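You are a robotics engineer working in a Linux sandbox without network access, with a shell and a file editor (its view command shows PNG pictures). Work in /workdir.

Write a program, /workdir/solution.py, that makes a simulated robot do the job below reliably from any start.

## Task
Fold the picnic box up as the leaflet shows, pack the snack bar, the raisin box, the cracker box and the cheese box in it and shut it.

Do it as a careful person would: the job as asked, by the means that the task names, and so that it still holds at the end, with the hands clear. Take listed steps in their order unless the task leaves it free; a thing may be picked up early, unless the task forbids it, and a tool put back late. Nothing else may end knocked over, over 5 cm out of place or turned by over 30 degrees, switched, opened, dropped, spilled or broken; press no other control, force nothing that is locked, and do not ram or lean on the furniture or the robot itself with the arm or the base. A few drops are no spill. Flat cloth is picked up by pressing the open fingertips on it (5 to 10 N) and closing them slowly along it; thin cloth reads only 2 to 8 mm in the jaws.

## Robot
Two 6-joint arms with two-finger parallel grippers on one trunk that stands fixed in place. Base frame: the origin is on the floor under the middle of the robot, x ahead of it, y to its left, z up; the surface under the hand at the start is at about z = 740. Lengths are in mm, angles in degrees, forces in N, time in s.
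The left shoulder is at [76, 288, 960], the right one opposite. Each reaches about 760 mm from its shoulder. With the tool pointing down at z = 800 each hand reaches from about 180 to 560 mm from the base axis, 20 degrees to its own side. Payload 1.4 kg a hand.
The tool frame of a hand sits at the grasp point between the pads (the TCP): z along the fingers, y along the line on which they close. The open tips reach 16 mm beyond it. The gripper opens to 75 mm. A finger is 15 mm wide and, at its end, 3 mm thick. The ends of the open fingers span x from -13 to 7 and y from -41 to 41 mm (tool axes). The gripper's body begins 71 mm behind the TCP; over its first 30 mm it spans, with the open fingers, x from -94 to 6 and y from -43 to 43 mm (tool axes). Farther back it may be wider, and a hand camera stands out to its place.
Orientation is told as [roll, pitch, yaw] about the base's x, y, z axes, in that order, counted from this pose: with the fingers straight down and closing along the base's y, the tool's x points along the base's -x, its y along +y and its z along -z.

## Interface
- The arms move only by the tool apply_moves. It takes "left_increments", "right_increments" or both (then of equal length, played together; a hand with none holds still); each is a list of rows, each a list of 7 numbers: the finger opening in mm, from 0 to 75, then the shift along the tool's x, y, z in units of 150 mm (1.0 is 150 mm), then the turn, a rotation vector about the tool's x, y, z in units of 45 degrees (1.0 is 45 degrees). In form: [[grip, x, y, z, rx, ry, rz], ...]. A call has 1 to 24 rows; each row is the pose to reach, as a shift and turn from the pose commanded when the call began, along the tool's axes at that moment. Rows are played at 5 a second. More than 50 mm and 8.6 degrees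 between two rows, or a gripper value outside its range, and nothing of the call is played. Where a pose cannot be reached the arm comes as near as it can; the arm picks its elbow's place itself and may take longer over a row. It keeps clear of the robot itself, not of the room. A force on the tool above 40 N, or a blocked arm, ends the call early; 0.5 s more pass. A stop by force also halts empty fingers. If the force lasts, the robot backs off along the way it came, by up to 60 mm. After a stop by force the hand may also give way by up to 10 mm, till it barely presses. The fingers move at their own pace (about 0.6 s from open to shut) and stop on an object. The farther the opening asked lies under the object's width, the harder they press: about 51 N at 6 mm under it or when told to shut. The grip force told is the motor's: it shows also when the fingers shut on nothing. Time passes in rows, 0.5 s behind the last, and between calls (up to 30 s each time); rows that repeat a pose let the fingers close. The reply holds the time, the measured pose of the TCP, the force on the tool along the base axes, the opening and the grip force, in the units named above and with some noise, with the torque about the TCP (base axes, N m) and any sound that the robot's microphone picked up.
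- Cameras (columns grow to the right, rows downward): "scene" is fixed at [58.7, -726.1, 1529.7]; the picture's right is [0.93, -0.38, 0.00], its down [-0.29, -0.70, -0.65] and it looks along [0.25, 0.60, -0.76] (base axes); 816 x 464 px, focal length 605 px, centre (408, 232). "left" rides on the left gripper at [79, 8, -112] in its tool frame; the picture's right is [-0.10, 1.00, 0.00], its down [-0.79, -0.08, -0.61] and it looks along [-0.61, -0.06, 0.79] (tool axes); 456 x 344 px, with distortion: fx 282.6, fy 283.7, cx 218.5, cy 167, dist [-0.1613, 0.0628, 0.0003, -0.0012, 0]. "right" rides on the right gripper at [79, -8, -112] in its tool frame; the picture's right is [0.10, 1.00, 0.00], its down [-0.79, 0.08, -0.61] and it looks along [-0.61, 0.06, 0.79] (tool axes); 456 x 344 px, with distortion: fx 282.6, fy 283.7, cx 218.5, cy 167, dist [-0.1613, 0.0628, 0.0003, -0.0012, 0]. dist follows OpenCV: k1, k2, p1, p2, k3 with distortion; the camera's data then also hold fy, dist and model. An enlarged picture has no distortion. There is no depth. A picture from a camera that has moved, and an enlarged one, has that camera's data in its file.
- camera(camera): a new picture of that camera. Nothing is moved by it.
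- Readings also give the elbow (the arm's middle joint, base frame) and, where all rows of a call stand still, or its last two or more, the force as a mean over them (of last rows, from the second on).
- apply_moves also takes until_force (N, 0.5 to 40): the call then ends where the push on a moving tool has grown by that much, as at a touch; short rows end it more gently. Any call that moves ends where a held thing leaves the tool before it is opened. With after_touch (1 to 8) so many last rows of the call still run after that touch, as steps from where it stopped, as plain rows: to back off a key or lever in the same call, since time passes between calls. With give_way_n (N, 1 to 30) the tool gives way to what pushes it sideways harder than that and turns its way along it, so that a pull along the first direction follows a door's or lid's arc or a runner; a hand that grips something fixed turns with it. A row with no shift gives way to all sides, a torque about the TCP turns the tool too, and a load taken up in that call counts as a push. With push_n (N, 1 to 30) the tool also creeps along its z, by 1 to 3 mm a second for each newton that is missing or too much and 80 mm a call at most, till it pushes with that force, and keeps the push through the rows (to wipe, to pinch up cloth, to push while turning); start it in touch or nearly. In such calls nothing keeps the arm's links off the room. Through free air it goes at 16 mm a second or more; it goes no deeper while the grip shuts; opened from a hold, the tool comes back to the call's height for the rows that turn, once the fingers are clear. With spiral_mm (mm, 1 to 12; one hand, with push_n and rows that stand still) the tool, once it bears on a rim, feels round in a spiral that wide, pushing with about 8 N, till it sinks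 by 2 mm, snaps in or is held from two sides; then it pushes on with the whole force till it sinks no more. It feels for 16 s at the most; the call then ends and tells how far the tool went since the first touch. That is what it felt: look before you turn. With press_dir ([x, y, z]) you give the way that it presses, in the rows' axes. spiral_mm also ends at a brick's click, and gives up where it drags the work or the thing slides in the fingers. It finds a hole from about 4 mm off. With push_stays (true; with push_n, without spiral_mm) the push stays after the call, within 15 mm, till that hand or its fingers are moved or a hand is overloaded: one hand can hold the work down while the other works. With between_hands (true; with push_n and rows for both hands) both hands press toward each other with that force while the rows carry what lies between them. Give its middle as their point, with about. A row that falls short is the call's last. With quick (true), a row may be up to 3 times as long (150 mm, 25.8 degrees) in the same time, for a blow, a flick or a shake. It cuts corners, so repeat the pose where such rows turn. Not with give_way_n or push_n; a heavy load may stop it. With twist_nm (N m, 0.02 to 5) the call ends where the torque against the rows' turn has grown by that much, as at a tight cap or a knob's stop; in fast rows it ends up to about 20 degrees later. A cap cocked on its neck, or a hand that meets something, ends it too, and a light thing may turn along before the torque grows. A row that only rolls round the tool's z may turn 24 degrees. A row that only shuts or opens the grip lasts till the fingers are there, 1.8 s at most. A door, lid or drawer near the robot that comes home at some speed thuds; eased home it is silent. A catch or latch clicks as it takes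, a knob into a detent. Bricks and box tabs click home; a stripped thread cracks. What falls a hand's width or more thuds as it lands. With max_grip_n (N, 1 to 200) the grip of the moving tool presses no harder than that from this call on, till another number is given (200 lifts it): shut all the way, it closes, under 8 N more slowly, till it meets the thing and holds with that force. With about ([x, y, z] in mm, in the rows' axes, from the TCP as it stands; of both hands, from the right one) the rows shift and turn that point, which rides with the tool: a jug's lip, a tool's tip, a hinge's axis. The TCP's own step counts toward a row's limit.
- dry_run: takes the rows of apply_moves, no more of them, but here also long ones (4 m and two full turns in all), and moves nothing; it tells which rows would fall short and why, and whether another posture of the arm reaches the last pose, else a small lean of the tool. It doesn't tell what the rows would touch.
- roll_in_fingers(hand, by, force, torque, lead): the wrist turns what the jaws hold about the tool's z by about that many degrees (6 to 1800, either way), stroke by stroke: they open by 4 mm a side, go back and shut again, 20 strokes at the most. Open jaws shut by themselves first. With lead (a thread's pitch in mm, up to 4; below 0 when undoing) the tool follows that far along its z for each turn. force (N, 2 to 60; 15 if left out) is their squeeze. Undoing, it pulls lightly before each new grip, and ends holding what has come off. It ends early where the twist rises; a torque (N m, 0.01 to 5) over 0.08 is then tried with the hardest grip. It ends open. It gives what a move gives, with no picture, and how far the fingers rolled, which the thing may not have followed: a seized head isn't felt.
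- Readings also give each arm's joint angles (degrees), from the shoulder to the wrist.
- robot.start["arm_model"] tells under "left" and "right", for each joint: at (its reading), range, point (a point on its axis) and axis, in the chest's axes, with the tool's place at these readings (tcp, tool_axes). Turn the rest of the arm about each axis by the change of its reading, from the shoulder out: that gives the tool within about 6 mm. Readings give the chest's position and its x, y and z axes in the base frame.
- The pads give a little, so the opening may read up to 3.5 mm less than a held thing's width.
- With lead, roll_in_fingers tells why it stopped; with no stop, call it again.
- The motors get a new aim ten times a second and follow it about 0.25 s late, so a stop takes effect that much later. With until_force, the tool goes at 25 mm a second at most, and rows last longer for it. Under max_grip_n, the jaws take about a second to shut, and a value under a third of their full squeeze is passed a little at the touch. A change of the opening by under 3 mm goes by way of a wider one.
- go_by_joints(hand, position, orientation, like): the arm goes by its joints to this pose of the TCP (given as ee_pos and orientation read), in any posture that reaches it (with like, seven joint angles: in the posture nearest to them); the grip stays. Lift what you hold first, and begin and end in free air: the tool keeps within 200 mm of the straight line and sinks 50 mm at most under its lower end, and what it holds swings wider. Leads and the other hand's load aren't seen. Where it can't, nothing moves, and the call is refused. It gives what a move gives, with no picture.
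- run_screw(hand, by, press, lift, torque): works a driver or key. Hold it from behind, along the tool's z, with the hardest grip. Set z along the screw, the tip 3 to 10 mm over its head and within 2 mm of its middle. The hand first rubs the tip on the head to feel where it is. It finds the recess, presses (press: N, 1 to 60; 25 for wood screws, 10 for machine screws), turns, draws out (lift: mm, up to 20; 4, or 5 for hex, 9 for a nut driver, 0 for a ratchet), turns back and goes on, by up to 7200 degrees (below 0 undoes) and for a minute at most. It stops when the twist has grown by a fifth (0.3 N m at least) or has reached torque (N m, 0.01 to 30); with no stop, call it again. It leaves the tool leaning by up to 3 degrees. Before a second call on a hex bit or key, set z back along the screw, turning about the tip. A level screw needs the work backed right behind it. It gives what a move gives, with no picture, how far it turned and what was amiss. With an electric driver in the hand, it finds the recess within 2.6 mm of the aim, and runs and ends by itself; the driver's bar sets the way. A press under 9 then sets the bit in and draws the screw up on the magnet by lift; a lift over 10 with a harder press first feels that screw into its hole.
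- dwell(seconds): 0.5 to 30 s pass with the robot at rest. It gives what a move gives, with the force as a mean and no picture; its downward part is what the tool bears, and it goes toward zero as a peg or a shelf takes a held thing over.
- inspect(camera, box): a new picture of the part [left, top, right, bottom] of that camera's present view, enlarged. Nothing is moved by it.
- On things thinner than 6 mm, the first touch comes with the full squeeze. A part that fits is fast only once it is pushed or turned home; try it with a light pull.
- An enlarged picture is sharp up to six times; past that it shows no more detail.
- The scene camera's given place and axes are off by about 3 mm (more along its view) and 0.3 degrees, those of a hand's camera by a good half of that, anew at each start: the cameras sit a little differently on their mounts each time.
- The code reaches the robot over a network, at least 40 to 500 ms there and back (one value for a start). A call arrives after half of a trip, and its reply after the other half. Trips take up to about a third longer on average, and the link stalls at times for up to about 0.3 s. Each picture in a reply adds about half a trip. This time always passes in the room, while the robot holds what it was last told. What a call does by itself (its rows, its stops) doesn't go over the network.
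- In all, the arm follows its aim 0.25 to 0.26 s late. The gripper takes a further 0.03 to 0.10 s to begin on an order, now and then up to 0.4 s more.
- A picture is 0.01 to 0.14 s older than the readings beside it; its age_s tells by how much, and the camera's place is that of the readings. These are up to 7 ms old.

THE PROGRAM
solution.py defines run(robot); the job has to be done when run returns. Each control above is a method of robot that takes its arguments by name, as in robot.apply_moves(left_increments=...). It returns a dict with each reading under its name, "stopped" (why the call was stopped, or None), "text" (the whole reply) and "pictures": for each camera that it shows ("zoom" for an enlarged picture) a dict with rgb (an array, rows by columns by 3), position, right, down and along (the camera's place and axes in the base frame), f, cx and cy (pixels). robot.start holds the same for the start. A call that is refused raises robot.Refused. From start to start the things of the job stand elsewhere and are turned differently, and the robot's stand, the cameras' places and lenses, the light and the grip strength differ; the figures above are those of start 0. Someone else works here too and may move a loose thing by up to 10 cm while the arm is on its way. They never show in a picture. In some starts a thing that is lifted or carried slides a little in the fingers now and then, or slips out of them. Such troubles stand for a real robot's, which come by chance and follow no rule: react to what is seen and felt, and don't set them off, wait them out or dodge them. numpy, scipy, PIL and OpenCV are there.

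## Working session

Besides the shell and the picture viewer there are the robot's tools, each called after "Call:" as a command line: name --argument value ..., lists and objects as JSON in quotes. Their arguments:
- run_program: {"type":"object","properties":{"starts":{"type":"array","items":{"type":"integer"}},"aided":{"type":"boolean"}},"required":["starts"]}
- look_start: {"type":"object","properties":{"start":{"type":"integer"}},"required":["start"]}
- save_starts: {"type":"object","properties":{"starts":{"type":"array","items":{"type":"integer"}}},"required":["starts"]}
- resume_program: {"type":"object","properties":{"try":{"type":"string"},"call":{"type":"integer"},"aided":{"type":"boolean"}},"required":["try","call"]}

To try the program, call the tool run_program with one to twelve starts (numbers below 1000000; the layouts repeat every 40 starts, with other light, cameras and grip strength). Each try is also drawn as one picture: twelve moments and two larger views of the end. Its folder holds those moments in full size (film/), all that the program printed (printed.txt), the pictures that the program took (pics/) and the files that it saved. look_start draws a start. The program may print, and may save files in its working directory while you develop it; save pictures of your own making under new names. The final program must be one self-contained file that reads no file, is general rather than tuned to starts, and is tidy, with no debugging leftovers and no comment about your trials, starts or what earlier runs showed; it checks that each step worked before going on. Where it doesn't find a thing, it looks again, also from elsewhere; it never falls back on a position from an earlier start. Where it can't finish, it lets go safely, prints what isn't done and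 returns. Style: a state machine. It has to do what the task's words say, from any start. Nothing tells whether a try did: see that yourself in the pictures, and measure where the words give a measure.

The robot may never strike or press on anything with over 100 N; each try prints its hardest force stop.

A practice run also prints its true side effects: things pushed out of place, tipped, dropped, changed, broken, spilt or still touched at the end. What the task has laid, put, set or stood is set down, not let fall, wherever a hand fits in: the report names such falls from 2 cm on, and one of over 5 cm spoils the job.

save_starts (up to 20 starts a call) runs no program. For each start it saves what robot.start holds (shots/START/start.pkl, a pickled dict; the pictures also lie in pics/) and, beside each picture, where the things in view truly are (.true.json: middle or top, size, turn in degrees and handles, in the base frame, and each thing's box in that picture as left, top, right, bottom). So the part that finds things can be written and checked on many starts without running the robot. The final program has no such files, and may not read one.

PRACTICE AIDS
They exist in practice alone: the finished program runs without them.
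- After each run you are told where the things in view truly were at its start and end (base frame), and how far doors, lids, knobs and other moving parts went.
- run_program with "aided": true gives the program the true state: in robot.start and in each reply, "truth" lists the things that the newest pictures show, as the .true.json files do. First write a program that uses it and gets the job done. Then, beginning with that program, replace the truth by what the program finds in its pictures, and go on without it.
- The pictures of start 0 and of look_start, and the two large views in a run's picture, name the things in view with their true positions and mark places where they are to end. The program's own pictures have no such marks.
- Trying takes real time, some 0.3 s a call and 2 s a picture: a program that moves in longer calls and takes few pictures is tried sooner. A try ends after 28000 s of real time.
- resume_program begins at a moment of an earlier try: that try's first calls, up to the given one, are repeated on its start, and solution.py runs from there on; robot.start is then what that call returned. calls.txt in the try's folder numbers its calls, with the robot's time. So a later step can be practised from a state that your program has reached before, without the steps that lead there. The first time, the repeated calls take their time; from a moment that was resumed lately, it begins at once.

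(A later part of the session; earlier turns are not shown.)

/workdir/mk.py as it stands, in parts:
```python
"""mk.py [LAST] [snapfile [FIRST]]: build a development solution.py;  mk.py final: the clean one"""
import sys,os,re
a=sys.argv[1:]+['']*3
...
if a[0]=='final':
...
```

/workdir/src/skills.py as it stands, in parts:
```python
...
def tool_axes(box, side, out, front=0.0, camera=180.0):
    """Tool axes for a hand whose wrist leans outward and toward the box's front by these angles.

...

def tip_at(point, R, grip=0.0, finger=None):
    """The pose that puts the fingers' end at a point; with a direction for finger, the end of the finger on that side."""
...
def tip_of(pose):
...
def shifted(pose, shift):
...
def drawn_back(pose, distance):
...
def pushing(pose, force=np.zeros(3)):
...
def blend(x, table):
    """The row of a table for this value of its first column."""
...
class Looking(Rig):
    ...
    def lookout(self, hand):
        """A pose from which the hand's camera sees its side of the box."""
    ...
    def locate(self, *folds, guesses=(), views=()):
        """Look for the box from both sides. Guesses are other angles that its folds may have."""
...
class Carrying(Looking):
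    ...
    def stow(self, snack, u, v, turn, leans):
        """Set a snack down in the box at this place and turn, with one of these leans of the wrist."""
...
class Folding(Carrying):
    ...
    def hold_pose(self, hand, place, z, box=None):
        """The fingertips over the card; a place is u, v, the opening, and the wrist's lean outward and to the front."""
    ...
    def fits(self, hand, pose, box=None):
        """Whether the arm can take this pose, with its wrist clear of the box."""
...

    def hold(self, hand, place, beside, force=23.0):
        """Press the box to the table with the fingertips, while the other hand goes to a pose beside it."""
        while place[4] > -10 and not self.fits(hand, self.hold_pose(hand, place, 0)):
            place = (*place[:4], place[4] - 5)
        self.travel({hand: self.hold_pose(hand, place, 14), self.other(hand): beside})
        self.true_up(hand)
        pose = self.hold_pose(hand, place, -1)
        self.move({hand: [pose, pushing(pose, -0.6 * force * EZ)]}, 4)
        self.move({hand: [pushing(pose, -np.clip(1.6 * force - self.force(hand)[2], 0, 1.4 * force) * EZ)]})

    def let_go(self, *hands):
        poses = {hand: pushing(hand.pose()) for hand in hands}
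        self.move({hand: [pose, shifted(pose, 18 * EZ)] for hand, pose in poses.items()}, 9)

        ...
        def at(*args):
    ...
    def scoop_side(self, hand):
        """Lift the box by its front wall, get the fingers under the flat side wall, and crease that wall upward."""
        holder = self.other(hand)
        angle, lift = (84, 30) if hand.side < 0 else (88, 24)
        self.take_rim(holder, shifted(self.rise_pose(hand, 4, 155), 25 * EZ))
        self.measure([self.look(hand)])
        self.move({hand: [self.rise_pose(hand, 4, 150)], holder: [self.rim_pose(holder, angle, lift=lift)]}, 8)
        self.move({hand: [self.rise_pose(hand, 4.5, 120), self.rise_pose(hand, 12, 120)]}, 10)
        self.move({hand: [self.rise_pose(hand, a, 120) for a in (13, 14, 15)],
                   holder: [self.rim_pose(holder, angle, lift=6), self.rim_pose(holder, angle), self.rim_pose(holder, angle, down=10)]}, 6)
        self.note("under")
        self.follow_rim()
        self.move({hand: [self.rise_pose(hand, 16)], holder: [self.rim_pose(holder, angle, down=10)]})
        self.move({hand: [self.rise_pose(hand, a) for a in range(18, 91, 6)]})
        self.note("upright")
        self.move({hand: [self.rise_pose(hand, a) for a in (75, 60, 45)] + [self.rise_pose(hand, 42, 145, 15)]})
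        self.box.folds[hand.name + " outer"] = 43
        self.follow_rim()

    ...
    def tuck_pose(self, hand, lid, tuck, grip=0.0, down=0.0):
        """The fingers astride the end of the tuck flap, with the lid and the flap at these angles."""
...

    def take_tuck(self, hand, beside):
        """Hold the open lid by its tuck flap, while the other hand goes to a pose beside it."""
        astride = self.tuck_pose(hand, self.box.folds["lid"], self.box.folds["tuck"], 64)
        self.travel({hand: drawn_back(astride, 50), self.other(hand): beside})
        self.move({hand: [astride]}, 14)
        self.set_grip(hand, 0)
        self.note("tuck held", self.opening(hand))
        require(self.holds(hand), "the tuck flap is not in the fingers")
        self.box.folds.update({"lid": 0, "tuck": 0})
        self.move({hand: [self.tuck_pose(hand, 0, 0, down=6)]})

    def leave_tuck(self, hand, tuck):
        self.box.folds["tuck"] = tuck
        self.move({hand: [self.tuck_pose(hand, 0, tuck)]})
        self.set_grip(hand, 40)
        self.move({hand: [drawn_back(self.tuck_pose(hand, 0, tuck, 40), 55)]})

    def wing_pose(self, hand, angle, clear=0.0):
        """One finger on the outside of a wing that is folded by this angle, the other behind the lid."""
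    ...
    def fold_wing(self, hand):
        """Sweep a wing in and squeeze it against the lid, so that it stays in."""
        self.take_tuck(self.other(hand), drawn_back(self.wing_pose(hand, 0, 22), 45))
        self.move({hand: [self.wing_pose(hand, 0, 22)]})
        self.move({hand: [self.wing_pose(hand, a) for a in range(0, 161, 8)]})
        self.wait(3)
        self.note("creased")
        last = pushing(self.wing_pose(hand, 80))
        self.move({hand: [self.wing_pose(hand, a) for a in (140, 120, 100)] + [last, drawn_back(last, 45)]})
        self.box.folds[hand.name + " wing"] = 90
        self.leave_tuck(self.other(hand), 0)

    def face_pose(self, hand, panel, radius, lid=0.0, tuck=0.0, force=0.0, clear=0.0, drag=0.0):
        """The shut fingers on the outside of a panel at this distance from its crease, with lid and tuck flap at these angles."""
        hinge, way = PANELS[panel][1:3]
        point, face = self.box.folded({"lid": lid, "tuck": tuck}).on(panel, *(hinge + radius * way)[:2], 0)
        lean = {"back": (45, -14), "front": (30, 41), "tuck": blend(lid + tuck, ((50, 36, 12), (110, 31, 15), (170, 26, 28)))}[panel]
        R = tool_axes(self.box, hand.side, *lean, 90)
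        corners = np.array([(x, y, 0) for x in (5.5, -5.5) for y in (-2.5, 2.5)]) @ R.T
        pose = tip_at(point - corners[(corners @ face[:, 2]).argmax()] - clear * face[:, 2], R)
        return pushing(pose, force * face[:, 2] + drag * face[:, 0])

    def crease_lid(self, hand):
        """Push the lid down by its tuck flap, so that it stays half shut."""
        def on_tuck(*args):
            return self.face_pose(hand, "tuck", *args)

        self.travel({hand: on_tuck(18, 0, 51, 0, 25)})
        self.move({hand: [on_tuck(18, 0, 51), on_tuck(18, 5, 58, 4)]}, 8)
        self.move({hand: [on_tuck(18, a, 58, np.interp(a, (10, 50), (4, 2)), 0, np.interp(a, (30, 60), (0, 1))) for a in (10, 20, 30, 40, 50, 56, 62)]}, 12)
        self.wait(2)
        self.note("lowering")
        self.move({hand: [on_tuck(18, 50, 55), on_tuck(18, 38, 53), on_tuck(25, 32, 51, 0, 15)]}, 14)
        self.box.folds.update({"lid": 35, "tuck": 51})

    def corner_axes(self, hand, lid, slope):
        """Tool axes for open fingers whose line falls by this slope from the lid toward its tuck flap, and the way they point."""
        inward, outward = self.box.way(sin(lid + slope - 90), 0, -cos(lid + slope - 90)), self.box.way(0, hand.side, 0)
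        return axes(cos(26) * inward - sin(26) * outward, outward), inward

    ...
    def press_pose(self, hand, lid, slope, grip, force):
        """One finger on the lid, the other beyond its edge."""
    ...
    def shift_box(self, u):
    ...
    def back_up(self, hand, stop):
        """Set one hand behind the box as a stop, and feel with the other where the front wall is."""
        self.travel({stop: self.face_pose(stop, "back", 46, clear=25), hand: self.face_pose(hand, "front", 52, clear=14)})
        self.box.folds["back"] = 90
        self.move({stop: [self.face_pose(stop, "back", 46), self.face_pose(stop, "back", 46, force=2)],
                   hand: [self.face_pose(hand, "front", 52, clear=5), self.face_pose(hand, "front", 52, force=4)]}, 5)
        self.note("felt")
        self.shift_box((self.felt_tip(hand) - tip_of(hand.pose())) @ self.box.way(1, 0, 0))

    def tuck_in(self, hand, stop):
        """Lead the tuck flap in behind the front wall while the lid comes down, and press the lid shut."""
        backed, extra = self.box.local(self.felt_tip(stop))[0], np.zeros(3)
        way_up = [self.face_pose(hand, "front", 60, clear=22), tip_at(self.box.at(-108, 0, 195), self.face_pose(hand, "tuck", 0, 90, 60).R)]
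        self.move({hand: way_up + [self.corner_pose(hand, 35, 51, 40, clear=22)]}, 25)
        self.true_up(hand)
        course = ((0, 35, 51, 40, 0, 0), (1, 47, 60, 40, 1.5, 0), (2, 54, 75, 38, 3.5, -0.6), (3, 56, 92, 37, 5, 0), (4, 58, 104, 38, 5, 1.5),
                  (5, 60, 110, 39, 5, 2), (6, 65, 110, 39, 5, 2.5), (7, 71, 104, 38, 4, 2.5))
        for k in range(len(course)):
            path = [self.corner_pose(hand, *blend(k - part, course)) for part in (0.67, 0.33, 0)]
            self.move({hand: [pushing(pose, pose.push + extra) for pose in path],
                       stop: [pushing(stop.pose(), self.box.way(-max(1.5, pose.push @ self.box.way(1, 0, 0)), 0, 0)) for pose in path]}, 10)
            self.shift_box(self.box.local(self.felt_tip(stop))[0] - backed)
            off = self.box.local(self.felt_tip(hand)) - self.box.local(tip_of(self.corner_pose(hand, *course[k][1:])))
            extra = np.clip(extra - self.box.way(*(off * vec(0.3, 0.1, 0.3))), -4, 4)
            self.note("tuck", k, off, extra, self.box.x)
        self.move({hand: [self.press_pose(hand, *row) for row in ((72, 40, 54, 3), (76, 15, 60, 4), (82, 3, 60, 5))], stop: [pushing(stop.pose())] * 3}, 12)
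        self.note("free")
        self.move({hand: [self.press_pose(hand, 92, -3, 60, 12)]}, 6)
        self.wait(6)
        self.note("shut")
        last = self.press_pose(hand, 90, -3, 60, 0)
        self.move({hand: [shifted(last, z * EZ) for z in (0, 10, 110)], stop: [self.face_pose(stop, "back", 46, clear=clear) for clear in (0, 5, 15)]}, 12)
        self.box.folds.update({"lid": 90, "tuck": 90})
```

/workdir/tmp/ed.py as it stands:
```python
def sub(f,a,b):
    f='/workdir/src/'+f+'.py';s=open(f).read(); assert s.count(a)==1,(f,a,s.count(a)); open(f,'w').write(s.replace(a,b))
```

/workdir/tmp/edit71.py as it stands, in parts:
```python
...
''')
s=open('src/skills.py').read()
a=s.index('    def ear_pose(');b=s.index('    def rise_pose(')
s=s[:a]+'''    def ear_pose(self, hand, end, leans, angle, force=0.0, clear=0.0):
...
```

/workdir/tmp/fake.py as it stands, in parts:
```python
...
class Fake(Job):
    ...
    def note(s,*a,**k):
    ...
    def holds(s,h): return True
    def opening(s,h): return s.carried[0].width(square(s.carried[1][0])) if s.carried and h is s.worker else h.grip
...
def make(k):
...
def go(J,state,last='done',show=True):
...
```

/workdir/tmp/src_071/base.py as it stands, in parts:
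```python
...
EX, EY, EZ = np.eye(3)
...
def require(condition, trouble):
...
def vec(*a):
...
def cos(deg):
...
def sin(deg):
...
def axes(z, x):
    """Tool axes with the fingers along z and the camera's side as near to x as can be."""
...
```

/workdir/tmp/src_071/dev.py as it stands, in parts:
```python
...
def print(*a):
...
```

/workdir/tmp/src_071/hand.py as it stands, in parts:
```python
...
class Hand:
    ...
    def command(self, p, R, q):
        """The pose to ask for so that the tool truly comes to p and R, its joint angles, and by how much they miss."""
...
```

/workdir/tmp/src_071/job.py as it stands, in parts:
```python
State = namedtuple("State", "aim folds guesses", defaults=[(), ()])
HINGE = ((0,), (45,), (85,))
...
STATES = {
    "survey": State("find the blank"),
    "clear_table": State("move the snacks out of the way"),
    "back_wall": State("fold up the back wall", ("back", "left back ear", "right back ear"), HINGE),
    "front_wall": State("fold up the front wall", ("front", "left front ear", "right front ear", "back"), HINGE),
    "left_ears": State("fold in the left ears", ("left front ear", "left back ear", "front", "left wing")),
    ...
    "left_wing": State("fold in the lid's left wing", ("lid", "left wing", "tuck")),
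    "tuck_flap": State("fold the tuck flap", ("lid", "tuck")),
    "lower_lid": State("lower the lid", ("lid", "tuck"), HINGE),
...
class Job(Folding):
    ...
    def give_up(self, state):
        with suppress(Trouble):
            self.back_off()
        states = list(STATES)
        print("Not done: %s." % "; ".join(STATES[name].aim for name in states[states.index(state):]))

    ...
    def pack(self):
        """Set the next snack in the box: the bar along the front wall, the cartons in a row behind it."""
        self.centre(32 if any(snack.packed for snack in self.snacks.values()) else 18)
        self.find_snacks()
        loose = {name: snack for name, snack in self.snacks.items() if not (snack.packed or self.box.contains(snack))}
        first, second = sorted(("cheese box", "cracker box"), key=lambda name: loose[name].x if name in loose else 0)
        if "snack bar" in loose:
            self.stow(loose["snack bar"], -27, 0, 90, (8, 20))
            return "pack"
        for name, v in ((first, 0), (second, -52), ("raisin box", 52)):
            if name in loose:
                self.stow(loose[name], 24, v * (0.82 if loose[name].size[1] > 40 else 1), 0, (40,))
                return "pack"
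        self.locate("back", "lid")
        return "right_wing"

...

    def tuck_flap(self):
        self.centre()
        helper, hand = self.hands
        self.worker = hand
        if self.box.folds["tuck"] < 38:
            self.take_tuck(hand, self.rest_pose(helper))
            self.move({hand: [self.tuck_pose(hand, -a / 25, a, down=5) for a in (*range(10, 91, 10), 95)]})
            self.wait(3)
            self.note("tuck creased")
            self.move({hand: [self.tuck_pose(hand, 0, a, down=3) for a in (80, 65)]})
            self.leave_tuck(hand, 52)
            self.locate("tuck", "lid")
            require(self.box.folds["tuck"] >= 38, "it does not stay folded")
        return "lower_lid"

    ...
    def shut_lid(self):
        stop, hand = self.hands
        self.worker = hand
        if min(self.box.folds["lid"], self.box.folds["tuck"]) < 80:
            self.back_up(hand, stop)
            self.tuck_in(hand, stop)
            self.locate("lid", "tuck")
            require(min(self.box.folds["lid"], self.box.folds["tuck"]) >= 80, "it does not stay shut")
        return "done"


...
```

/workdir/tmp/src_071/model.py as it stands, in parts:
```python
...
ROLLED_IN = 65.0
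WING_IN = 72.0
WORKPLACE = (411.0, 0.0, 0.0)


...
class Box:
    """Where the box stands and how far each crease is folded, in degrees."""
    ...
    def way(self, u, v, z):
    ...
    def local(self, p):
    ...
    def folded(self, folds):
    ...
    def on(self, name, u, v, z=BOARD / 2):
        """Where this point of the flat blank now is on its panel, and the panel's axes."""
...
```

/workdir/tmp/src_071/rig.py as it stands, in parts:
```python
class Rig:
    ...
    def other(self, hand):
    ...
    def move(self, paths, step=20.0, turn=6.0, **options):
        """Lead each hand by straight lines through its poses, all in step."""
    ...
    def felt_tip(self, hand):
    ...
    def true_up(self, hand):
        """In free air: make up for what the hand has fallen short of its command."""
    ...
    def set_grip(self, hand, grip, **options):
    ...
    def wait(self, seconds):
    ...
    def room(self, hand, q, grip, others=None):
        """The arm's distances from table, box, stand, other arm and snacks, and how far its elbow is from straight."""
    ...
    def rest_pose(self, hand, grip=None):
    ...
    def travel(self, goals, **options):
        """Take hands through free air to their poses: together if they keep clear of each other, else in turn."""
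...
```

```bash
cd /workdir; for r in runs/069_* runs/070_* runs/071_*; do grep -m1 " felt " $r/notes.txt | cut -d'|' -f1 | sed "s|^|${r#runs/} |"; done; cat tmp/fake.py; cat tmp/e21.py | head -20
```

```text
069_start44 412 felt tip [-70, 4, 55] d [3, -1, 1] a 0 F [-4, -2, 0] H 0 
069_start46 341 felt tip [-69, 4, 56] d [4, -1, 2] a 0 F [-4, -1, 0] H 0 
069_start47 355 felt tip [-69, 4, 57] d [4, -1, 4] a 1 F [-4, -2, 0] H 0 
069_start48 335 felt tip [-69, 5, 58] d [4, 0, 4] a 1 F [-3, -1, 0] H 0 
069_start51 339 felt tip [-66, 7, 55] d [8, 2, 1] a 1 F [-4, -1, 0] H -1 
069_start52 352 felt tip [-72, 4, 56] d [1, -1, 2] a 1 F [-1, -1, 0] H -1 
069_start56 409 felt tip [-72, 6, 57] d [1, 1, 3] a 0 F [-3, -1, 0] H 0 
069_start58 360 felt tip [-68, 7, 59] d [5, 2, 5] a 1 F [-3, -1, 1] H 0 
070_start60 367 felt tip [-69, 4, 57] d [4, -2, 3] a 1 F [-1, 0, 2] H -1 
070_start65 333 felt tip [-70, 4, 54] d [4, -1, 1] a 1 F [-2, 0, 0] H 0 
070_start68 336 felt tip [-70, 5, 56] d [3, 0, 3] a 0 F [-2, -2, 1] H 0 
070_start69 341 felt tip [-69, 5, 54] d [4, 0, 1] a 0 F [-3, -1, 0] H 1 
070_start70 363 felt tip [-68, 5, 59] d [5, 0, 5] a 1 F [0, 2, -1] H 0 
070_start71 407 felt tip [-71, 4, 55] d [2, -1, 1] a 1 F [-3, -3, 1] H 0 
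070_start72 362 felt tip [-69, 4, 57] d [5, -1, 4] a 0 F [-3, -1, -1] H 0 
070_start73 413 felt tip [-69, 5, 56] d [4, 0, 3] a 1 F [-2, 0, 3] H 0 
071_start62 354 felt tip [-70, 3, 55] d [3, -2, 2] a 0 F [-2, -1, 0] H 0 
071_start63 341 felt tip [-68, 5, 54] d [5, 0, 1] a 0 F [-3, -1, 0] H -1 
071_start66 385 felt tip [-68, 4, 53] d [5, -1, -1] a 0 F [-1, 0, -2] H 0 
071_start67 356 felt tip [-73, 0, 48] d [0, -5, -6] a 2 F [-3, 0, -2] H 0 
071_start72 350 felt tip [-70, 5, 56] d [4, 0, 3] a 0 F [-4, -3, 1] H 0 
071_start73 363 felt tip [-70, 4, 54] d [3, -1, 1] a 0 F [-3, -3, 1] H 0 
071_start74 346 felt tip [-70, 4, 56] d [3, -2, 2] a 0 F [-3, -4, 0] H -1 
071_start75 364 felt tip [-69, 7, 56] d [4, 2, 3] a 1 F [-4, -3, 0] H 0 
071_start76 388 felt tip [-78, 1, 48] d [-5, -4, -6] a 2 F [-4, -3, 0] H 0 
071_start77 362 felt tip [-67, 5, 54] d [6, -1, 0] a 1 F [-4, -2, 1] H -1 
071_start78 347 felt tip [-70, 3, 55] d [3, -2, 2] a 1 F [-3, -1, 0] H 0 
071_start79 349 felt tip [-71, 3, 54] d [3, -2, 1] a 0 F [-2, -1, -1] H 0 
"""kinematic dry run: fake.py starts [first_state]"""
import sys,os,pickle,json,time
exec(''.join(open(f'/workdir/src/{n}.py').read() for n in('base','model','geo','view','hand','snack','rig','skills','job') if os.path.exists(f'/workdir/src/{n}.py')))
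VERBOSE=os.environ.get('V')
sys.path.insert(0,'/workdir/tmp');from s1 import truth
search_box=lambda v,b,*a:b
search_folds=lambda v,b,*a:b
agreement=lambda *a:0
class FakeRobot:
    class Refused(Exception): pass
    def __init__(s,S): s.start=S; s.t=0; s.P={h:read_pose(S,h) for h in HANDS}; s.n=0; s.g={h:75. for h in HANDS}
    def reading(s):
        r={'stopped':None,'heard':'click'}
        for h in HANDS: r.update({h+'_ee_pos':s.P[h][0],h+'_orientation':Rot.from_matrix(s.P[h][1]@DOWN).as_euler('xyz',degrees=True),h+'_wrist_force':[0,0,0],h+'_wrist_torque':[0,0,0],h+'_opening':s.g[h],h+'_finger_force':0})
        return r
    def apply_moves(s,**k):
        for h in HANDS:
            rows=k.get(h+'_increments')
            if rows:
                p0,R0=s.P[h];a=(p0,R0);n=len(rows);assert n<=24
                for r in rows:
                    b=(p0+R0@np.array(r[1:4])*150,R0@expm(np.radians(np.array(r[4:])*45)));assert np.linalg.norm(b[0]-a[0])<50 and np.degrees(np.linalg.norm(logm(a[1].T@b[1])))<8.6;a=b
                s.P[h]=a;s.g[h]=r[0]
        s.t+=n*.2+.8;s.n+=1;return s.reading()
    def dwell(s,seconds): s.t+=seconds+.3;return s.reading()
class Fake(Job):
    def look(s,h,true=True): s.pics+=1;return None
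    def measure(s,*a,**k): pass
    def note(s,*a,**k):
        if os.environ.get('N'): print('      ',a[0],s.low.round(),round(s.miss,1),*sorted(s.hit));s.low=np.full(4,999.);s.miss=0;s.hit=set()
        if a[0] in('park','pack') and (a[2]<8 or VERBOSE): print('    ',a[0],a[1],round(a[2],1),*[np.round(x).astype(int) for x in a[3:] if x is not None])
    def zoom(s,*a): pass
    def tab(s,*a): pass
    def holds(s,h): return True
    def opening(s,h): return s.carried[0].width(square(s.carried[1][0])) if s.carried and h is s.worker else h.grip
    def find_snacks(s):
        global find_snack
        find_snack=lambda views,n,box,near=None: near.put(near.x,near.y,near.yaw) if near else None if os.environ.get('SCAN') and len(views)<11 else Snack(n,*s.T[n]['centre'][:2],s.T[n]['yaw'])
        super().find_snacks()
    def check_hold(s,*a): pass
    def tipshot(s,*a): pass
    def touch(s,h,p): s.move({h:[p]})
    def force(s,h): return -h.pose().push
    def play(s,rows,**o):
        n=max(len(r) for r in rows.values())
        for i in range(0,n,2):
            st={h:(rows[h][min(i,len(rows[h])-1)] if h in rows else (h.q,h.grip)) for h in s.hands}
            for h in rows:
                q,g=st[h];ob=s.other(h).balls(*st[s.other(h)]);r=s.room(h,q,g,ob);b=h.balls(q,g)
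                c=card_gaps(b,s.box);s.hit|={h.name[0]+':'+NAMES[j]+'%d'%(c[j]//3*3) for j in np.flatnonzero(c<0) if NAMES[j] in('lid','tuck','back','left wing','right wing')}
                s.low=np.minimum(s.low,[r[2],min(r[3]+30,gap(b[:17],ob),gap(b,ob[:17])),(b[:33,2]-b[:33,3]).min()-740,r[4] if h.load.size==0 else 99]);s.lim=np.minimum(s.lim,np.minimum(q-h.arm.lo,h.arm.hi-q))
        return super().play(rows,**o)
def make(k):
    S=pickle.load(open(f'/workdir/shots/{k}/start.pkl','rb'));T=truth(k)
    J=Fake(FakeRobot(S));b=T['picnic box'];J.box=Box(b['centre'][0],b['centre'][1],b['yaw']+90);J.pics=0;J.T=T
    for h in J.hands:
        def wrap(h=h,f=h.command):
            def c(p,R,q):
                o=f(p,R,q)
                if q is not h.arm.q0: J.miss=max(J.miss,o[3])
                return o
            h.command=c
        wrap()
    J.worker=J.hands[int(J.box.y<0)];J.low=np.full(4,999.);J.lim=np.full(6,999.);J.miss=0;J.hit=set()
    return J
def go(J,state,last='done',show=True):
    while state not in(last,'done'):
        J.low=np.full(4,999.);J.lim=np.full(6,999.);J.miss=0;J.hit=set();t=J.robot.t;c=time.time()
        try: nxt=getattr(J,state)()
        except Trouble as e: nxt='done';print('  TROUBLE',state,e)
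        bad=J.low[0]<42 or J.low[1]<55 or J.low[2]<6 or J.miss>6
        if show or bad: print(f'  {state:14s} t{J.robot.t-t:4.0f} cpu{time.time()-c:3.0f} stand/arm/table/leaf',J.low.round().astype(int),'lim',J.lim.round().astype(int),'miss',round(J.miss,1),'BAD' if bad else '',*sorted(J.hit))
        state=nxt
if __name__=='__main__':
    for k in eval(sys.argv[1]):
        J=make(k);print(k,round(J.box.x),round(J.box.y),round(J.box.yaw));go(J,sys.argv[2],sys.argv[3] if len(sys.argv)>3 else 'done',len(eval(sys.argv[1]))<4)
exec(open('/workdir/tmp/fake.py').read().split("if __name__")[0])
def pts(grip=0):
    P=[(x,y,z,0) for x in np.linspace(-94,6,11) for y in (-45,45) for z in (-66,-85)]
    P+=[(x,s*(y+grip/2),z,0) for s in(-1,1) for x0,y,z in ((-21,4,0),(-41,10,-20),(-60,17,-40),(-98,25,-58)) for x in np.linspace(x0,5,5)]
    return np.array(P,float)
def stop_pose(J,h,radius,lean,clear=0,v=0):
    point,face=J.box.on('back',66.5+radius,v,0);R=tool_axes(J.box,h.side,*lean)
    corners=np.array([(x,y,0) for x in (5.5,-5.5) for y in (-2.5,2.5)])@R.T
    return tip_at(point-corners[(corners@face[:,2]).argmax()]-clear*face[:,2],R)
if __name__=='__main__':
  J=make(36);h=J.hands[0];J.snacks={}
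  for lean in ((45,-14,90),(45,-20,90),(45,-26,90),(35,-14,90),(35,-20,90),(25,-14,90),(55,-20,90),(55,-28,90),(62,-28,90),(45,-14,70),(45,-14,110),(45,-8,110),(45,-14,125)):
    out=[]
    for radius in (46,52):
      for x in (395,415,440):
        J.box=Box(x,0,0,{'back':91,'lid':31,'tuck':51,'left wing':90,'right wing':90,'front':88,**{s+n:90 for s in HANDS for n in (' outer',' top',' inner',' front ear',' back ear')}})
        p=stop_pose(J,h,radius,lean);P=pts();P[:,:3]=P[:,:3]@p.R.T+p.p
        point,face=J.box.on('lid',129.5,0,0);d=-(P[:,:3]-point)@face[:,2];d=d[(P[:,2]>806)&(np.abs(P[:,1])<100)]
        q,miss=h.command(p.p,p.R,h.arm.q0)[2:];p2=stop_pose(J,h,radius,lean,15);q2=h.command(p2.p,p2.R,h.arm.q0)[2]
        if x==395: out.append('| r%d lid %d:'%(radius,d.min()))
```

```bash
cd /workdir; cat > tmp/edit72.py <<'EOF'
exec(open('/workdir/tmp/ed.py').read())
sub('model','WING_IN = 72.0\n','WING_IN = 72.0\nSHUT = 80.0\n')
# stop hand
sub('skills','''        lean = {"back": (45, -14), "front": (30, 41), "tuck": blend(lid + tuck, ((50, 36, 12), (110, 31, 15), (170, 26, 28)))}[panel]
        R = tool_axes(self.box, hand.side, *lean, 90)
''','''        lean = {"back": (45, np.interp(self.box.x, (410, 440), (-14, -7)), 111), "front": (30, 41, 90),
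                "tuck": blend(lid + tuck, ((50, 36, 12, 90), (110, 31, 15, 90), (170, 26, 28, 90)))}[panel]
        R = tool_axes(self.box, hand.side, *lean)
''')
sub('skills','''        self.box.folds.update({"lid": 35, "tuck": 51})
''','''        self.box.folds.update(back=90, lid=35, tuck=51)
''')
sub('skills','''        self.travel({stop: self.face_pose(stop, "back", 46, clear=25), hand: self.face_pose(hand, "front", 52, clear=14)})
        self.box.folds["back"] = 90
        self.move({stop: [self.face_pose(stop, "back", 46), self.face_pose(stop, "back", 46, force=2)],
                   hand: [self.face_pose(hand, "front", 52, clear=5), self.face_pose(hand, "front", 52, force=4)]}, 5)
        self.note("felt")
        self.shift_box((self.felt_tip(hand) - tip_of(hand.pose())) @ self.box.way(1, 0, 0))
''','''        self.travel({stop: self.face_pose(stop, "back", 54, clear=25), hand: self.face_pose(hand, "front", 52, clear=14)})
        self.move({stop: [self.face_pose(stop, "back", 54), self.face_pose(stop, "back", 54, force=2)],
                   hand: [self.face_pose(hand, "front", 52, clear=5), self.face_pose(hand, "front", 52, force=4)]}, 5)
        self.note("felt")
        off = self.box.local(self.felt_tip(hand)) - self.box.local(tip_of(hand.pose()))
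        require(-3.5 < off[0] < 10 and off[2] > -4, "the front wall is not felt where it was seen")
        self.shift_box(off[0])
''')
sub('skills','''        self.note("free")
        self.move({hand: [self.press_pose(hand, 92, -3, 60, 12)]}, 6)
        self.wait(6)
        self.note("shut")
        last = self.press_pose(hand, 90, -3, 60, 0)
        self.move({hand: [shifted(last, z * EZ) for z in (0, 10, 110)], stop: [self.face_pose(stop, "back", 46, clear=clear) for clear in (0, 5, 15)]}, 12)
        self.box.folds.update({"lid": 90, "tuck": 90})
''','''        self.note("free")
        self.press_lid(hand)
        self.move({stop: [self.face_pose(stop, "back", 54, clear=clear) for clear in (0, 15)]}, 12)

    def press_lid(self, hand):
        self.move({hand: [self.press_pose(hand, 92, -3, 60, 12)]}, 6)
        self.wait(6)
        self.note("shut")
        self.move({hand: [shifted(self.press_pose(hand, 90, -3, 60, 0), z * EZ) for z in (0, 10, 110)]}, 12)
        self.box.folds.update(lid=90, tuck=90)
''')
sub('skills','while the lid comes down, and press the lid shut."""','while the lid comes down, and press it shut."""')
# tuck holder
sub('skills','''    def take_tuck(self, hand, beside):
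        """Hold the open lid by its tuck flap, while the other hand goes to a pose beside it."""
        astride = self.tuck_pose(hand, self.box.folds["lid"], self.box.folds["tuck"], 64)
        self.travel({hand: drawn_back(astride, 50), self.other(hand): beside})
        self.move({hand: [astride]}, 14)
        self.set_grip(hand, 0)
        self.note("tuck held", self.opening(hand))
        require(self.holds(hand), "the tuck flap is not in the fingers")
        self.box.folds.update({"lid": 0, "tuck": 0})
        self.move({hand: [self.tuck_pose(hand, 0, 0, down=6)]})
''','''    def by_tuck(self, hand, distance=50):
        """The open fingers beside the tuck flap."""
        return drawn_back(self.tuck_pose(hand, self.box.folds["lid"], self.box.folds["tuck"], 64), distance)

    def take_tuck(self, hand):
        """From beside the tuck flap, take it between the fingers and hold the lid wide open by it."""
        self.move({hand: [self.by_tuck(hand, 0)]}, 14)
        self.set_grip(hand, 0)
        self.note("tuck held", self.opening(hand))
        require(self.holds(hand), "the tuck flap is not in the fingers")
        angles = vec(self.box.folds["lid"], self.box.folds["tuck"])
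        shares = np.linspace(1, 0, int(np.abs(angles).max() / 10) + 2)[1:]
        self.move({hand: [self.tuck_pose(hand, *share * angles, down=6 * (1 - share) ** 3) for share in shares]})
        self.box.folds.update(lid=0, tuck=0)
''')
sub('skills','''        self.take_tuck(self.other(hand), drawn_back(self.wing_pose(hand, 0, 22), 45))
''','''        holder = self.other(hand)
        self.travel({holder: self.by_tuck(holder), hand: drawn_back(self.wing_pose(hand, 0, 22), 45)})
        self.take_tuck(holder)
''')
sub('skills','self.leave_tuck(self.other(hand), 0)','self.leave_tuck(holder, 0)')
sub('job','''            self.take_tuck(hand, self.rest_pose(helper))
''','''            self.travel({hand: self.by_tuck(hand), helper: self.rest_pose(helper)})
            self.take_tuck(hand)
''')
sub('skills','''    def hold(self, hand, place, beside, force=23.0):
        """Press the box to the table with the fingertips, while the other hand goes to a pose beside it."""
        while place[4] > -10 and not self.fits(hand, self.hold_pose(hand, place, 0)):
            place = (*place[:4], place[4] - 5)
        self.travel({hand: self.hold_pose(hand, place, 14), self.other(hand): beside})
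        self.true_up(hand)
        pose = self.hold_pose(hand, place, -1)
''','''    def hold(self, hand, place, beside, force=23.0, level=0.0):
        """Press the box to the table with the fingertips at this level, while the other hand goes to a pose beside it."""
        while place[4] > -10 and not self.fits(hand, self.hold_pose(hand, place, level)):
            place = (*place[:4], place[4] - 5)
        self.travel({hand: self.hold_pose(hand, place, level + 14), self.other(hand): beside})
        self.true_up(hand)
        pose = self.hold_pose(hand, place, level - 1)
''')
sub('job','''    "tuck_flap": State(''','''    "reopen_lid": State("open the lid again", ("lid", "tuck"), HINGE),
    "tuck_flap": State(''')
sub('job','''    def tuck_flap(self):
''','''    def reopen_lid(self):
        """Open a lid that has come down without its flap going in."""
        helper, hand = self.hands
        self.worker = hand
        if self.box.folds["lid"] >= 22:
            self.hold(helper, (-35, 105, 0, 35, 10), self.by_tuck(hand), 14, 63)
            self.take_tuck(hand)
            self.wait(3)
            self.note("opened")
            self.leave_tuck(hand, 0)
            self.let_go(helper)
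            self.locate("lid", "tuck", "back")
            require(self.box.folds["lid"] < 22, "it does not stay open")
        return "tuck_flap"

    def tuck_flap(self):
''')
sub('job','''        if min(self.box.folds["lid"], self.box.folds["tuck"]) < 80:
            self.back_up(hand, stop)
            self.tuck_in(hand, stop)
            self.locate("lid", "tuck")
            require(min(self.box.folds["lid"], self.box.folds["tuck"]) >= 80, "it does not stay shut")
        return "done"
''','''        lid, tuck = self.box.folds["lid"], self.box.folds["tuck"]
        if lid >= SHUT:
            return "done"
        if lid >= 66:
            self.travel({hand: shifted(self.press_pose(hand, lid, -3, 60, 0), 15 * EZ)})
            self.press_lid(hand)
        elif self.setbacks and (lid > 46 or tuck < 38):
            return "reopen_lid"
        else:
            self.back_up(hand, stop)
            self.tuck_in(hand, stop)
        self.locate("lid", "tuck")
        require(self.box.folds["lid"] >= SHUT, "it does not stay shut")
        return "done"
''')
sub('job','self.stow(loose[name], 24, v','self.stow(loose[name], 27, v')
sub('job','''        states = list(STATES)
        print("Not done: %s." % "; ".join(STATES[name].aim for name in states[states.index(state):]))''','''        states = list(STATES)
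        print("Not done: %s." % "; ".join(STATES[name].aim for name in states[states.index(state):] if name != "reopen_lid"))''')
EOF
python3 tmp/edit72.py && python3 mk.py done && cat > tmp/e23.py <<'EOF'
exec(open('/workdir/tmp/fake.py').read().split("if __name__")[0])
F={'back':90,'front':87,'left wing':90,'right wing':90}
for sd in('left','right'): F.update({sd+n:90 for n in(' outer',' top',' inner',' front ear',' back ear')})
for pose,lid,tuck in eval(sys.argv[1]):
    J=make(36);J.box=Box(*pose,{**F,'lid':lid,'tuck':tuck});print(pose,lid,tuck);J.snacks={}
    J.travel({h:J.lookout(h) for h in J.hands})
    go(J,sys.argv[2],*sys.argv[3:])
EOF
N=1 python3 tmp/e23.py "[((408,-7,6),57,23),((425,-10,7),56,41),((390,0,-8),56,23)]" reopen_lid lower_lid; python3 tmp/e23.py "[((395,0,0),35,51),((415,0,8),35,51),((440,0,-8),35,51),((440,10,8),35,51),((411,0,0),72,90)]" shut_lid
```

```text
(408, -7, 6) 57 23
       tuck held [ 41. 165.  98. 500.] 10.4 l:left wing-3 l:left wing-6 l:left wing-9 l:lid-3 l:lid-6 l:lid-9 l:tuck-3 l:tuck-9 r:tuck-6
       opened [ 61. 164. 132. 500.] 0.0
  reopen_lid     t  24 cpu  2 stand/arm/table/leaf [130 181 101 500] lim [141  64   0   0  16   2] miss 0.0  r:tuck-6
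       tuck held [142. 259. 217. 500.] 0.0 r:tuck-6
       tuck creased [ 89. 434. 139. 500.] 3.7 r:right wing-3 r:tuck-3 r:tuck-6
  tuck_flap      t  23 cpu  2 stand/arm/table/leaf [ 90 254 146 500] lim [119  76  22   3  31  25] miss 0.0  r:tuck-3 r:tuck-6
(425, -10, 7) 56 41
       tuck held [ 32. 167.  97. 500.] 20.6 l:left wing-6 l:left wing-9 l:lid-3 l:lid-6 l:lid-9 l:tuck-3 l:tuck-9 r:tuck-6
       opened [ 42. 165. 113. 500.] 5.6
  reopen_lid     t  26 cpu  2 stand/arm/table/leaf [145 181 100 500] lim [116  71   0   0   0   0] miss 2.1  r:tuck-6
       tuck held [151. 261. 217. 500.] 0.0 r:tuck-6
       tuck creased [102. 447. 137. 500.] 2.4 r:right wing-6 r:tuck-3 r:tuck-6
  tuck_flap      t  23 cpu  2 stand/arm/table/leaf [106 254 146 500] lim [119  70  27   0  31  25] miss 0.0  r:tuck-3 r:tuck-6
(390, 0, -8) 56 23
       tuck held [ 13. 161.  99. 500.] 10.9 l:left wing-3 l:left wing-6 l:left wing-9 l:lid-3 l:lid-6 l:lid-9 l:tuck-3 l:tuck-6 r:tuck-6
       opened [ 45. 160. 136. 500.] 0.0
  reopen_lid     t  24 cpu  2 stand/arm/table/leaf [114 190 101 500] lim [96 42  0  0 34 39] miss 0.0  r:tuck-3
       tuck held [148. 259. 220. 500.] 0.0 r:tuck-3
       tuck creased [ 61. 394. 143. 500.] 7.2 r:right wing-3 r:tuck-3 r:tuck-6
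  tuck_flap      t  23 cpu  2 stand/arm/table/leaf [ 63 253 149 500] lim [125  66  13   2  35  26] miss 2.8  r:tuck-6
(395, 0, 0) 35 51
  shut_lid       t  40 cpu  2 stand/arm/table/leaf [ 40  42  84 500] lim [95 46 33 10 40 39] miss 0.0 BAD l:back-3 l:lid-3 l:lid-6 r:lid-12 r:lid-3 r:lid-6 r:tuck-12 r:tuck-3 r:tuck-6 r:tuck-9
(415, 0, 8) 35 51
  shut_lid       t  39 cpu  2 stand/arm/table/leaf [ 56  46  83 500] lim [102  52  30   7  41  34] miss 0.0 BAD l:back-3 l:lid-3 l:lid-6 r:lid-12 r:lid-3 r:lid-6 r:tuck-12 r:tuck-3 r:tuck-6 r:tuck-9
(440, 0, -8) 35 51
  shut_lid       t  39 cpu  2 stand/arm/table/leaf [ 74  27  77 500] lim [108  34  10   7  40  38] miss 14.3 BAD l:back-3 l:lid-3 l:lid-6 r:lid-12 r:lid-3 r:lid-6 r:lid-9 r:tuck-12 r:tuck-15 r:tuck-3 r:tuck-6 r:tuck-9
(440, 10, 8) 35 51
  shut_lid       t  39 cpu  2 stand/arm/table/leaf [ 81  34  82 500] lim [116  51  22  12  42  46] miss 0.0 BAD l:back-3 l:lid-3 l:lid-6 r:lid-12 r:lid-3 r:lid-6 r:tuck-12 r:tuck-3 r:tuck-6 r:tuck-9
(411, 0, 0) 72 90
  shut_lid       t  16 cpu  1 stand/arm/table/leaf [148  68 125 500] lim [130  73  66  19  53  57] miss 0.0  r:lid-3 r:lid-6
```

```bash
cd /workdir; cat > tmp/e24.py <<'EOF'
exec(open('/workdir/tmp/fake.py').read().split("if __name__")[0])
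F={'back':90,'front':87,'left wing':90,'right wing':90}
for sd in('left','right'): F.update({sd+n:90 for n in(' outer',' top',' inner',' front ear',' back ear')})
J=make(36);J.snacks={};h=J.hands[1];print(h.arm.lo,h.arm.hi)
def tp(lid,tuck,slant,flip,tilt=0):
    point,R=J.box.folded({'lid':lid,'tuck':tuck}).on('tuck',288,h.side*66);radial,outward=R[:,0],h.side*R[:,1]
    z=-cos(slant)*radial-sin(slant)*outward
    x=flip*(-sin(slant)*radial+cos(slant)*outward)
    z=cos(tilt)*z+sin(tilt)*R[:,2]
    return tip_at(point,axes(z,x),0)
for slant in (55,70,85,100,115):
  for flip in (1,-1):
   for tilt in (0,20):
    out=[]
    for pose in ((395,0,-8),(411,0,0),(425,-10,8)):
        J.box=Box(*pose,F);row=[]
        for lid,tuck in ((57,42),(57,20),(30,10),(0,0)):
            J.box.folds.update(lid=lid,tuck=tuck)
            p=tp(lid,tuck,slant,flip,tilt);ms=[];rs=[]
            for pp in (p,drawn_back(p,45)):
                q,miss=h.command(pp.p,pp.R,h.arm.q0)[2:];ms.append(miss);rs.append(J.room(h,q,60)[[0,2]].min())
            row.append('%d/%d'%(max(ms),min(rs)))
        out.append(' '.join(row))
    print(slant,flip,tilt,' | '.join(out))
EOF
python3 tmp/e24.py
```

```text
[-146.  -86.    4.  -86.    4. -116.] [171. 116. 173.  86. 176. 116.]
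55 1 0 34/-4 23/25 0/156 0/215 | 43/16 20/47 0/183 0/215 | 22/32 6/45 0/183 1/215
55 1 20 17/0 0/43 0/187 5/207 | 18/35 0/63 0/189 14/208 | 9/38 0/88 0/188 24/210
55 -1 0 27/-5 17/41 0/142 0/189 | 19/12 6/42 0/143 0/188 | 13/48 0/54 0/143 0/188
55 -1 20 13/11 0/71 0/166 2/178 | 0/18 0/87 0/166 12/181 | 0/47 0/109 0/166 22/185
70 1 0 37/23 22/32 0/150 0/176 | 22/30 7/42 0/165 0/176 | 18/33 2/44 0/165 1/175
70 1 20 16/23 0/45 0/185 5/170 | 9/37 0/73 0/185 13/174 | 11/37 10/99 10/184 23/177
70 -1 0 16/0 8/35 0/119 4/161 | 10/39 3/50 0/120 0/160 | 6/73 0/75 0/120 0/160
70 -1 20 0/17 0/73 0/142 3/153 | 0/42 0/95 0/142 12/157 | 0/81 0/107 0/141 22/162
85 1 0 23/27 10/35 0/112 0/138 | 19/40 4/42 0/135 0/139 | 7/28 8/77 6/136 5/137
85 1 20 12/36 1/55 2/163 9/135 | 28/46 11/83 11/163 16/143 | 19/52 21/107 22/164 25/147
85 -1 0 7/30 5/41 4/103 10/139 | 3/74 1/70 1/101 3/137 | 3/55 1/53 1/101 4/135
85 -1 20 0/40 0/81 0/120 8/129 | 0/78 0/100 0/120 15/139 | 0/100 0/100 9/123 24/141
100 1 0 14/41 6/37 7/103 8/109 | 3/35 12/65 12/115 9/112 | 8/45 32/71 20/115 14/112
100 1 20 26/47 13/65 12/138 17/120 | 19/59 43/55 21/137 22/124 | 12/78 60/68 31/137 29/125
100 -1 0 2/69 4/66 11/87 18/97 | 3/63 6/49 12/85 14/108 | 11/74 14/62 16/89 14/115
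100 -1 20 0/71 0/95 4/102 16/105 | 0/101 0/95 13/108 22/114 | 0/101 5/95 23/114 29/120
115 1 0 1/45 15/56 22/105 23/94 | 8/51 31/69 27/104 24/95 | 18/71 46/89 34/102 26/97
115 1 20 19/68 37/58 24/126 28/100 | 12/82 55/68 32/133 32/100 | 7/88 28/88 41/133 38/99
115 -1 0 3/71 11/47 22/69 33/83 | 11/81 18/60 25/74 30/91 | 21/92 27/80 31/78 29/98
115 -1 20 0/101 0/91 19/99 29/91 | 0/101 8/94 27/103 33/99 | 7/101 19/105 36/107 38/105
```

```bash
cd /workdir; cat > tmp/edit72b.py <<'EOF'
exec(open('/workdir/tmp/ed.py').read())
import re
old=open('tmp/src_071/skills.py').read();new=open('src/skills.py').read()
a=old[old.index('    def take_tuck('):old.index('    def leave_tuck(')];b=new[new.index('    def by_tuck('):new.index('    def leave_tuck(')]
sub('skills',b,a.replace('update({"lid": 0, "tuck": 0})','update(lid=0, tuck=0)'))
sub('skills','''        holder = self.other(hand)
        self.travel({holder: self.by_tuck(holder), hand: drawn_back(self.wing_pose(hand, 0, 22), 45)})
        self.take_tuck(holder)
''','''        self.take_tuck(self.other(hand), drawn_back(self.wing_pose(hand, 0, 22), 45))
''')
sub('skills','self.leave_tuck(holder, 0)','self.leave_tuck(self.other(hand), 0)')
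sub('job','''            self.travel({hand: self.by_tuck(hand), helper: self.rest_pose(helper)})
            self.take_tuck(hand)
''','''            self.take_tuck(hand, self.rest_pose(helper))
''')
a=old[old.index('    def hold(self'):old.index('    def let_go(')];new=open('src/skills.py').read();b=new[new.index('    def hold(self'):new.index('    def let_go(')]
sub('skills',b,a)
sub('skills','''    def corner_axes(''','''    def lift_lid(self, hand):
        """Hold the box down by a side wall, get the shut fingers under the tuck flap, and push the lid open."""
        holder, R = self.other(hand), tool_axes(self.box, hand.side, 30, 41, 90)
        top = tip_at(self.box.at(-30, 105 * holder.side, 66), tool_axes(self.box, holder.side, 25, 5), 2)
        path = [tip_at(self.box.at(66.5 - 146 * sin(a), 15 * hand.side, 63 + 146 * cos(a)), R) for a in range(86, -5, -10)]
        self.travel({holder: shifted(top, 16 * EZ), hand: shifted(path[0], self.box.way(-25, 0, 0))})
        self.true_up(holder)
        self.move({holder: [top, pushing(top, -14 * EZ)], hand: [path[0]] * 2}, 5)
        self.move({hand: [pushing(pose, self.box.way(k / 5, 0, 0)) for k, pose in enumerate(path)]}, 10)
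        self.wait(3)
        self.note("opened")
        self.move({hand: [path[-2], drawn_back(path[-3], 40)]})
        self.let_go(holder)
        self.box.folds.update(lid=5, tuck=20)

    def corner_axes(''')
sub('job','''        helper, hand = self.hands
        self.worker = hand
        if self.box.folds["lid"] >= 22:
            self.hold(helper, (-35, 105, 0, 35, 10), self.by_tuck(hand), 14, 63)
            self.take_tuck(hand)
            self.wait(3)
            self.note("opened")
            self.leave_tuck(hand, 0)
            self.let_go(helper)
''','''        self.worker = self.hands[1]
        if self.box.folds["lid"] >= 22:
            self.lift_lid(self.worker)
''')
EOF
python3 tmp/edit72b.py && python3 mk.py done && N=1 python3 tmp/e23.py "[((408,-7,6),57,23),((425,-10,7),56,41),((390,0,-8),56,23)]" reopen_lid tuck_flap; N=1 python3 tmp/e23.py "[((440,0,-8),35,51),((430,0,-6),35,51)]" shut_lid | cut -c1-100; for r in runs/069_* runs/070_* runs/071_*; do grep -m1 " lowering " $r/notes.txt | cut -d'|' -f2 | cut -c1-12; done | tr '\n' ';'
```

```text
(408, -7, 6) 57 23
       opened [ 39.  96. 107. 500.] 0.0 l:left wing-3 r:tuck-6
  reopen_lid     t  23 cpu  2 stand/arm/table/leaf [105  98 122 500] lim [107  59  18  36  66  49] miss 0.0  l:left wing-3
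(425, -10, 7) 56 41
       opened [ 55.  96. 107. 500.] 0.0 l:left wing-3 r:tuck-3 r:tuck-6
  reopen_lid     t  23 cpu  2 stand/arm/table/leaf [118  97 121 500] lim [113  60  18  35  66  47] miss 0.0  l:left wing-3
(390, 0, -8) 56 23
       opened [ 33.  94. 108. 500.] 0.0 r:tuck-3 r:tuck-6
  reopen_lid     t  23 cpu  2 stand/arm/table/leaf [114  94 122 500] lim [89 81 36 36 49 59] miss 0.0 
(440, 0, -8) 35 51
       felt [ 74.  68.  77. 500.] 1.3
       tuck [ 83.  27.  81. 500.] 1.3 l:back-3 l:lid-3
       tuck [159.  29.  81. 500.] 1.3 l:back-3 l:lid-6 r:lid-3 r:tuck-3 r:tuck-6
       tuck [159.  46.  81. 500.] 1.3 l:back-3 l:lid-6 r:tuck-6
       tuck [159.  58.  82. 500.] 1.3 l:back-3 l:lid-6 r:tuck-6 r:tuck-9
       tuck [159.  63.  82. 500.] 1.3 l:back-3 l:lid-6 r:tuck-9
       tuck [159.  65.  82. 500.] 1.3 l:back-3 l:lid-6 r:lid-3 r:tuck-9
       tuck [159.  70.  82. 500.] 1.3 l:back-3 l:lid-6 r:tuck-12 r:tuck-9
       tuck [148.  77.  82. 500.] 1.3 l:back-3 l:lid-3 r:tuck-12
       free [157.  50.  81. 500.] 1.3 l:back-3 l:lid-3 r:lid-12 r:lid-3 r:tuck-12 r:tuck-9
       shut [173.  52. 125. 500.] 0.0 r:lid-12 r:lid-9 r:tuck-12 r:tuck-15
  shut_lid       t  39 cpu  2 stand/arm/table/leaf [160  38  78 500] lim [108  34  10   7  40  38] m
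(430, 0, -6) 35 51
       felt [ 66.  81.  79. 500.] 0.0
       tuck [ 76.  31.  83. 500.] 0.0 l:back-3 l:lid-3
       tuck [169.  34.  83. 500.] 0.0 l:back-3 l:lid-3 r:lid-3 r:tuck-3 r:tuck-6
       tuck [168.  53.  83. 500.] 0.0 l:back-3 l:lid-3 l:lid-6 r:tuck-6
       tuck [168.  67.  84. 500.] 0.0 l:back-3 l:lid-6 r:tuck-6 r:tuck-9
       tuck [168.  73.  84. 500.] 0.0 l:back-3 l:lid-3 r:tuck-9
       tuck [168.  74.  84. 500.] 0.0 l:back-3 l:lid-3 l:lid-6 r:lid-3 r:tuck-9
       tuck [160.  77.  84. 500.] 0.0 l:back-3 l:lid-3 r:tuck-12 r:tuck-9
       tuck [138.  87.  84. 500.] 0.0 l:back-3 l:lid-3 r:tuck-12
       free [147.  55.  83. 500.] 0.0 l:back-3 l:lid-3 r:lid-12 r:lid-3 r:tuck-12 r:tuck-9
       shut [164.  58. 125. 500.] 0.0 r:lid-12 r:lid-9 r:tuck-12 r:tuck-15
  shut_lid       t  39 cpu  2 stand/arm/table/leaf [167  41  80 500] lim [107  37  17   8  40  39] m
 411 16 6 tu; 393 14 4 tu; 404 4 7 tu5; 398 6 5 tu5; 392 26 5 tu; 404 -3 -4 t; 410 7 4 tu5; 401 -1 -5 t; 400 3 4 tu5; 400 4 -2 tu; 397 1 4 tu4; 415 -15 -6 ; 410 4 2 tu5; 386 9 5 tu5; 415 -2 5 tu; 405 3 0 tu5; 405 5 4 tu5; 412 9 -4 tu; 437 12 2 tu; 404 2 1 tu5; 410 3 6 tu5; 407 10 1 tu; 406 2 3 tu5; 410 3 6 tu5; 400 -1 -3 t; 407 13 3 tu; 401 13 4 tu; 412 11 5 tu;
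```

```bash
cd /workdir; python3 - <<'EOF'
exec(open('/workdir/tmp/ed.py').read())
sub('skills','holder, R = self.other(hand), tool_axes(self.box, hand.side, 30, 41, 90)','holder, R = self.other(hand), tool_axes(self.box, hand.side, 30, 35, 90)')
sub('skills','shifted(path[0], self.box.way(-25, 0, 0))','shifted(path[0], self.box.way(-22, 0, 4))')
EOF
N=1 python3 tmp/e23.py "[((390,0,-8),56,23)]" reopen_lid tuck_flap; TAIL=34 python3 mk.py done runs/071_start67/snap_shut_lid_382.txt reopen_lid
```

```text
(390, 0, -8) 56 23
       opened [ 41.  97. 116. 500.] 0.0 r:tuck-3 r:tuck-6 r:tuck-9
  reopen_lid     t  22 cpu  2 stand/arm/table/leaf [114  97 122 500] lim [101  76  33  29  61  59] miss 0.0 
```

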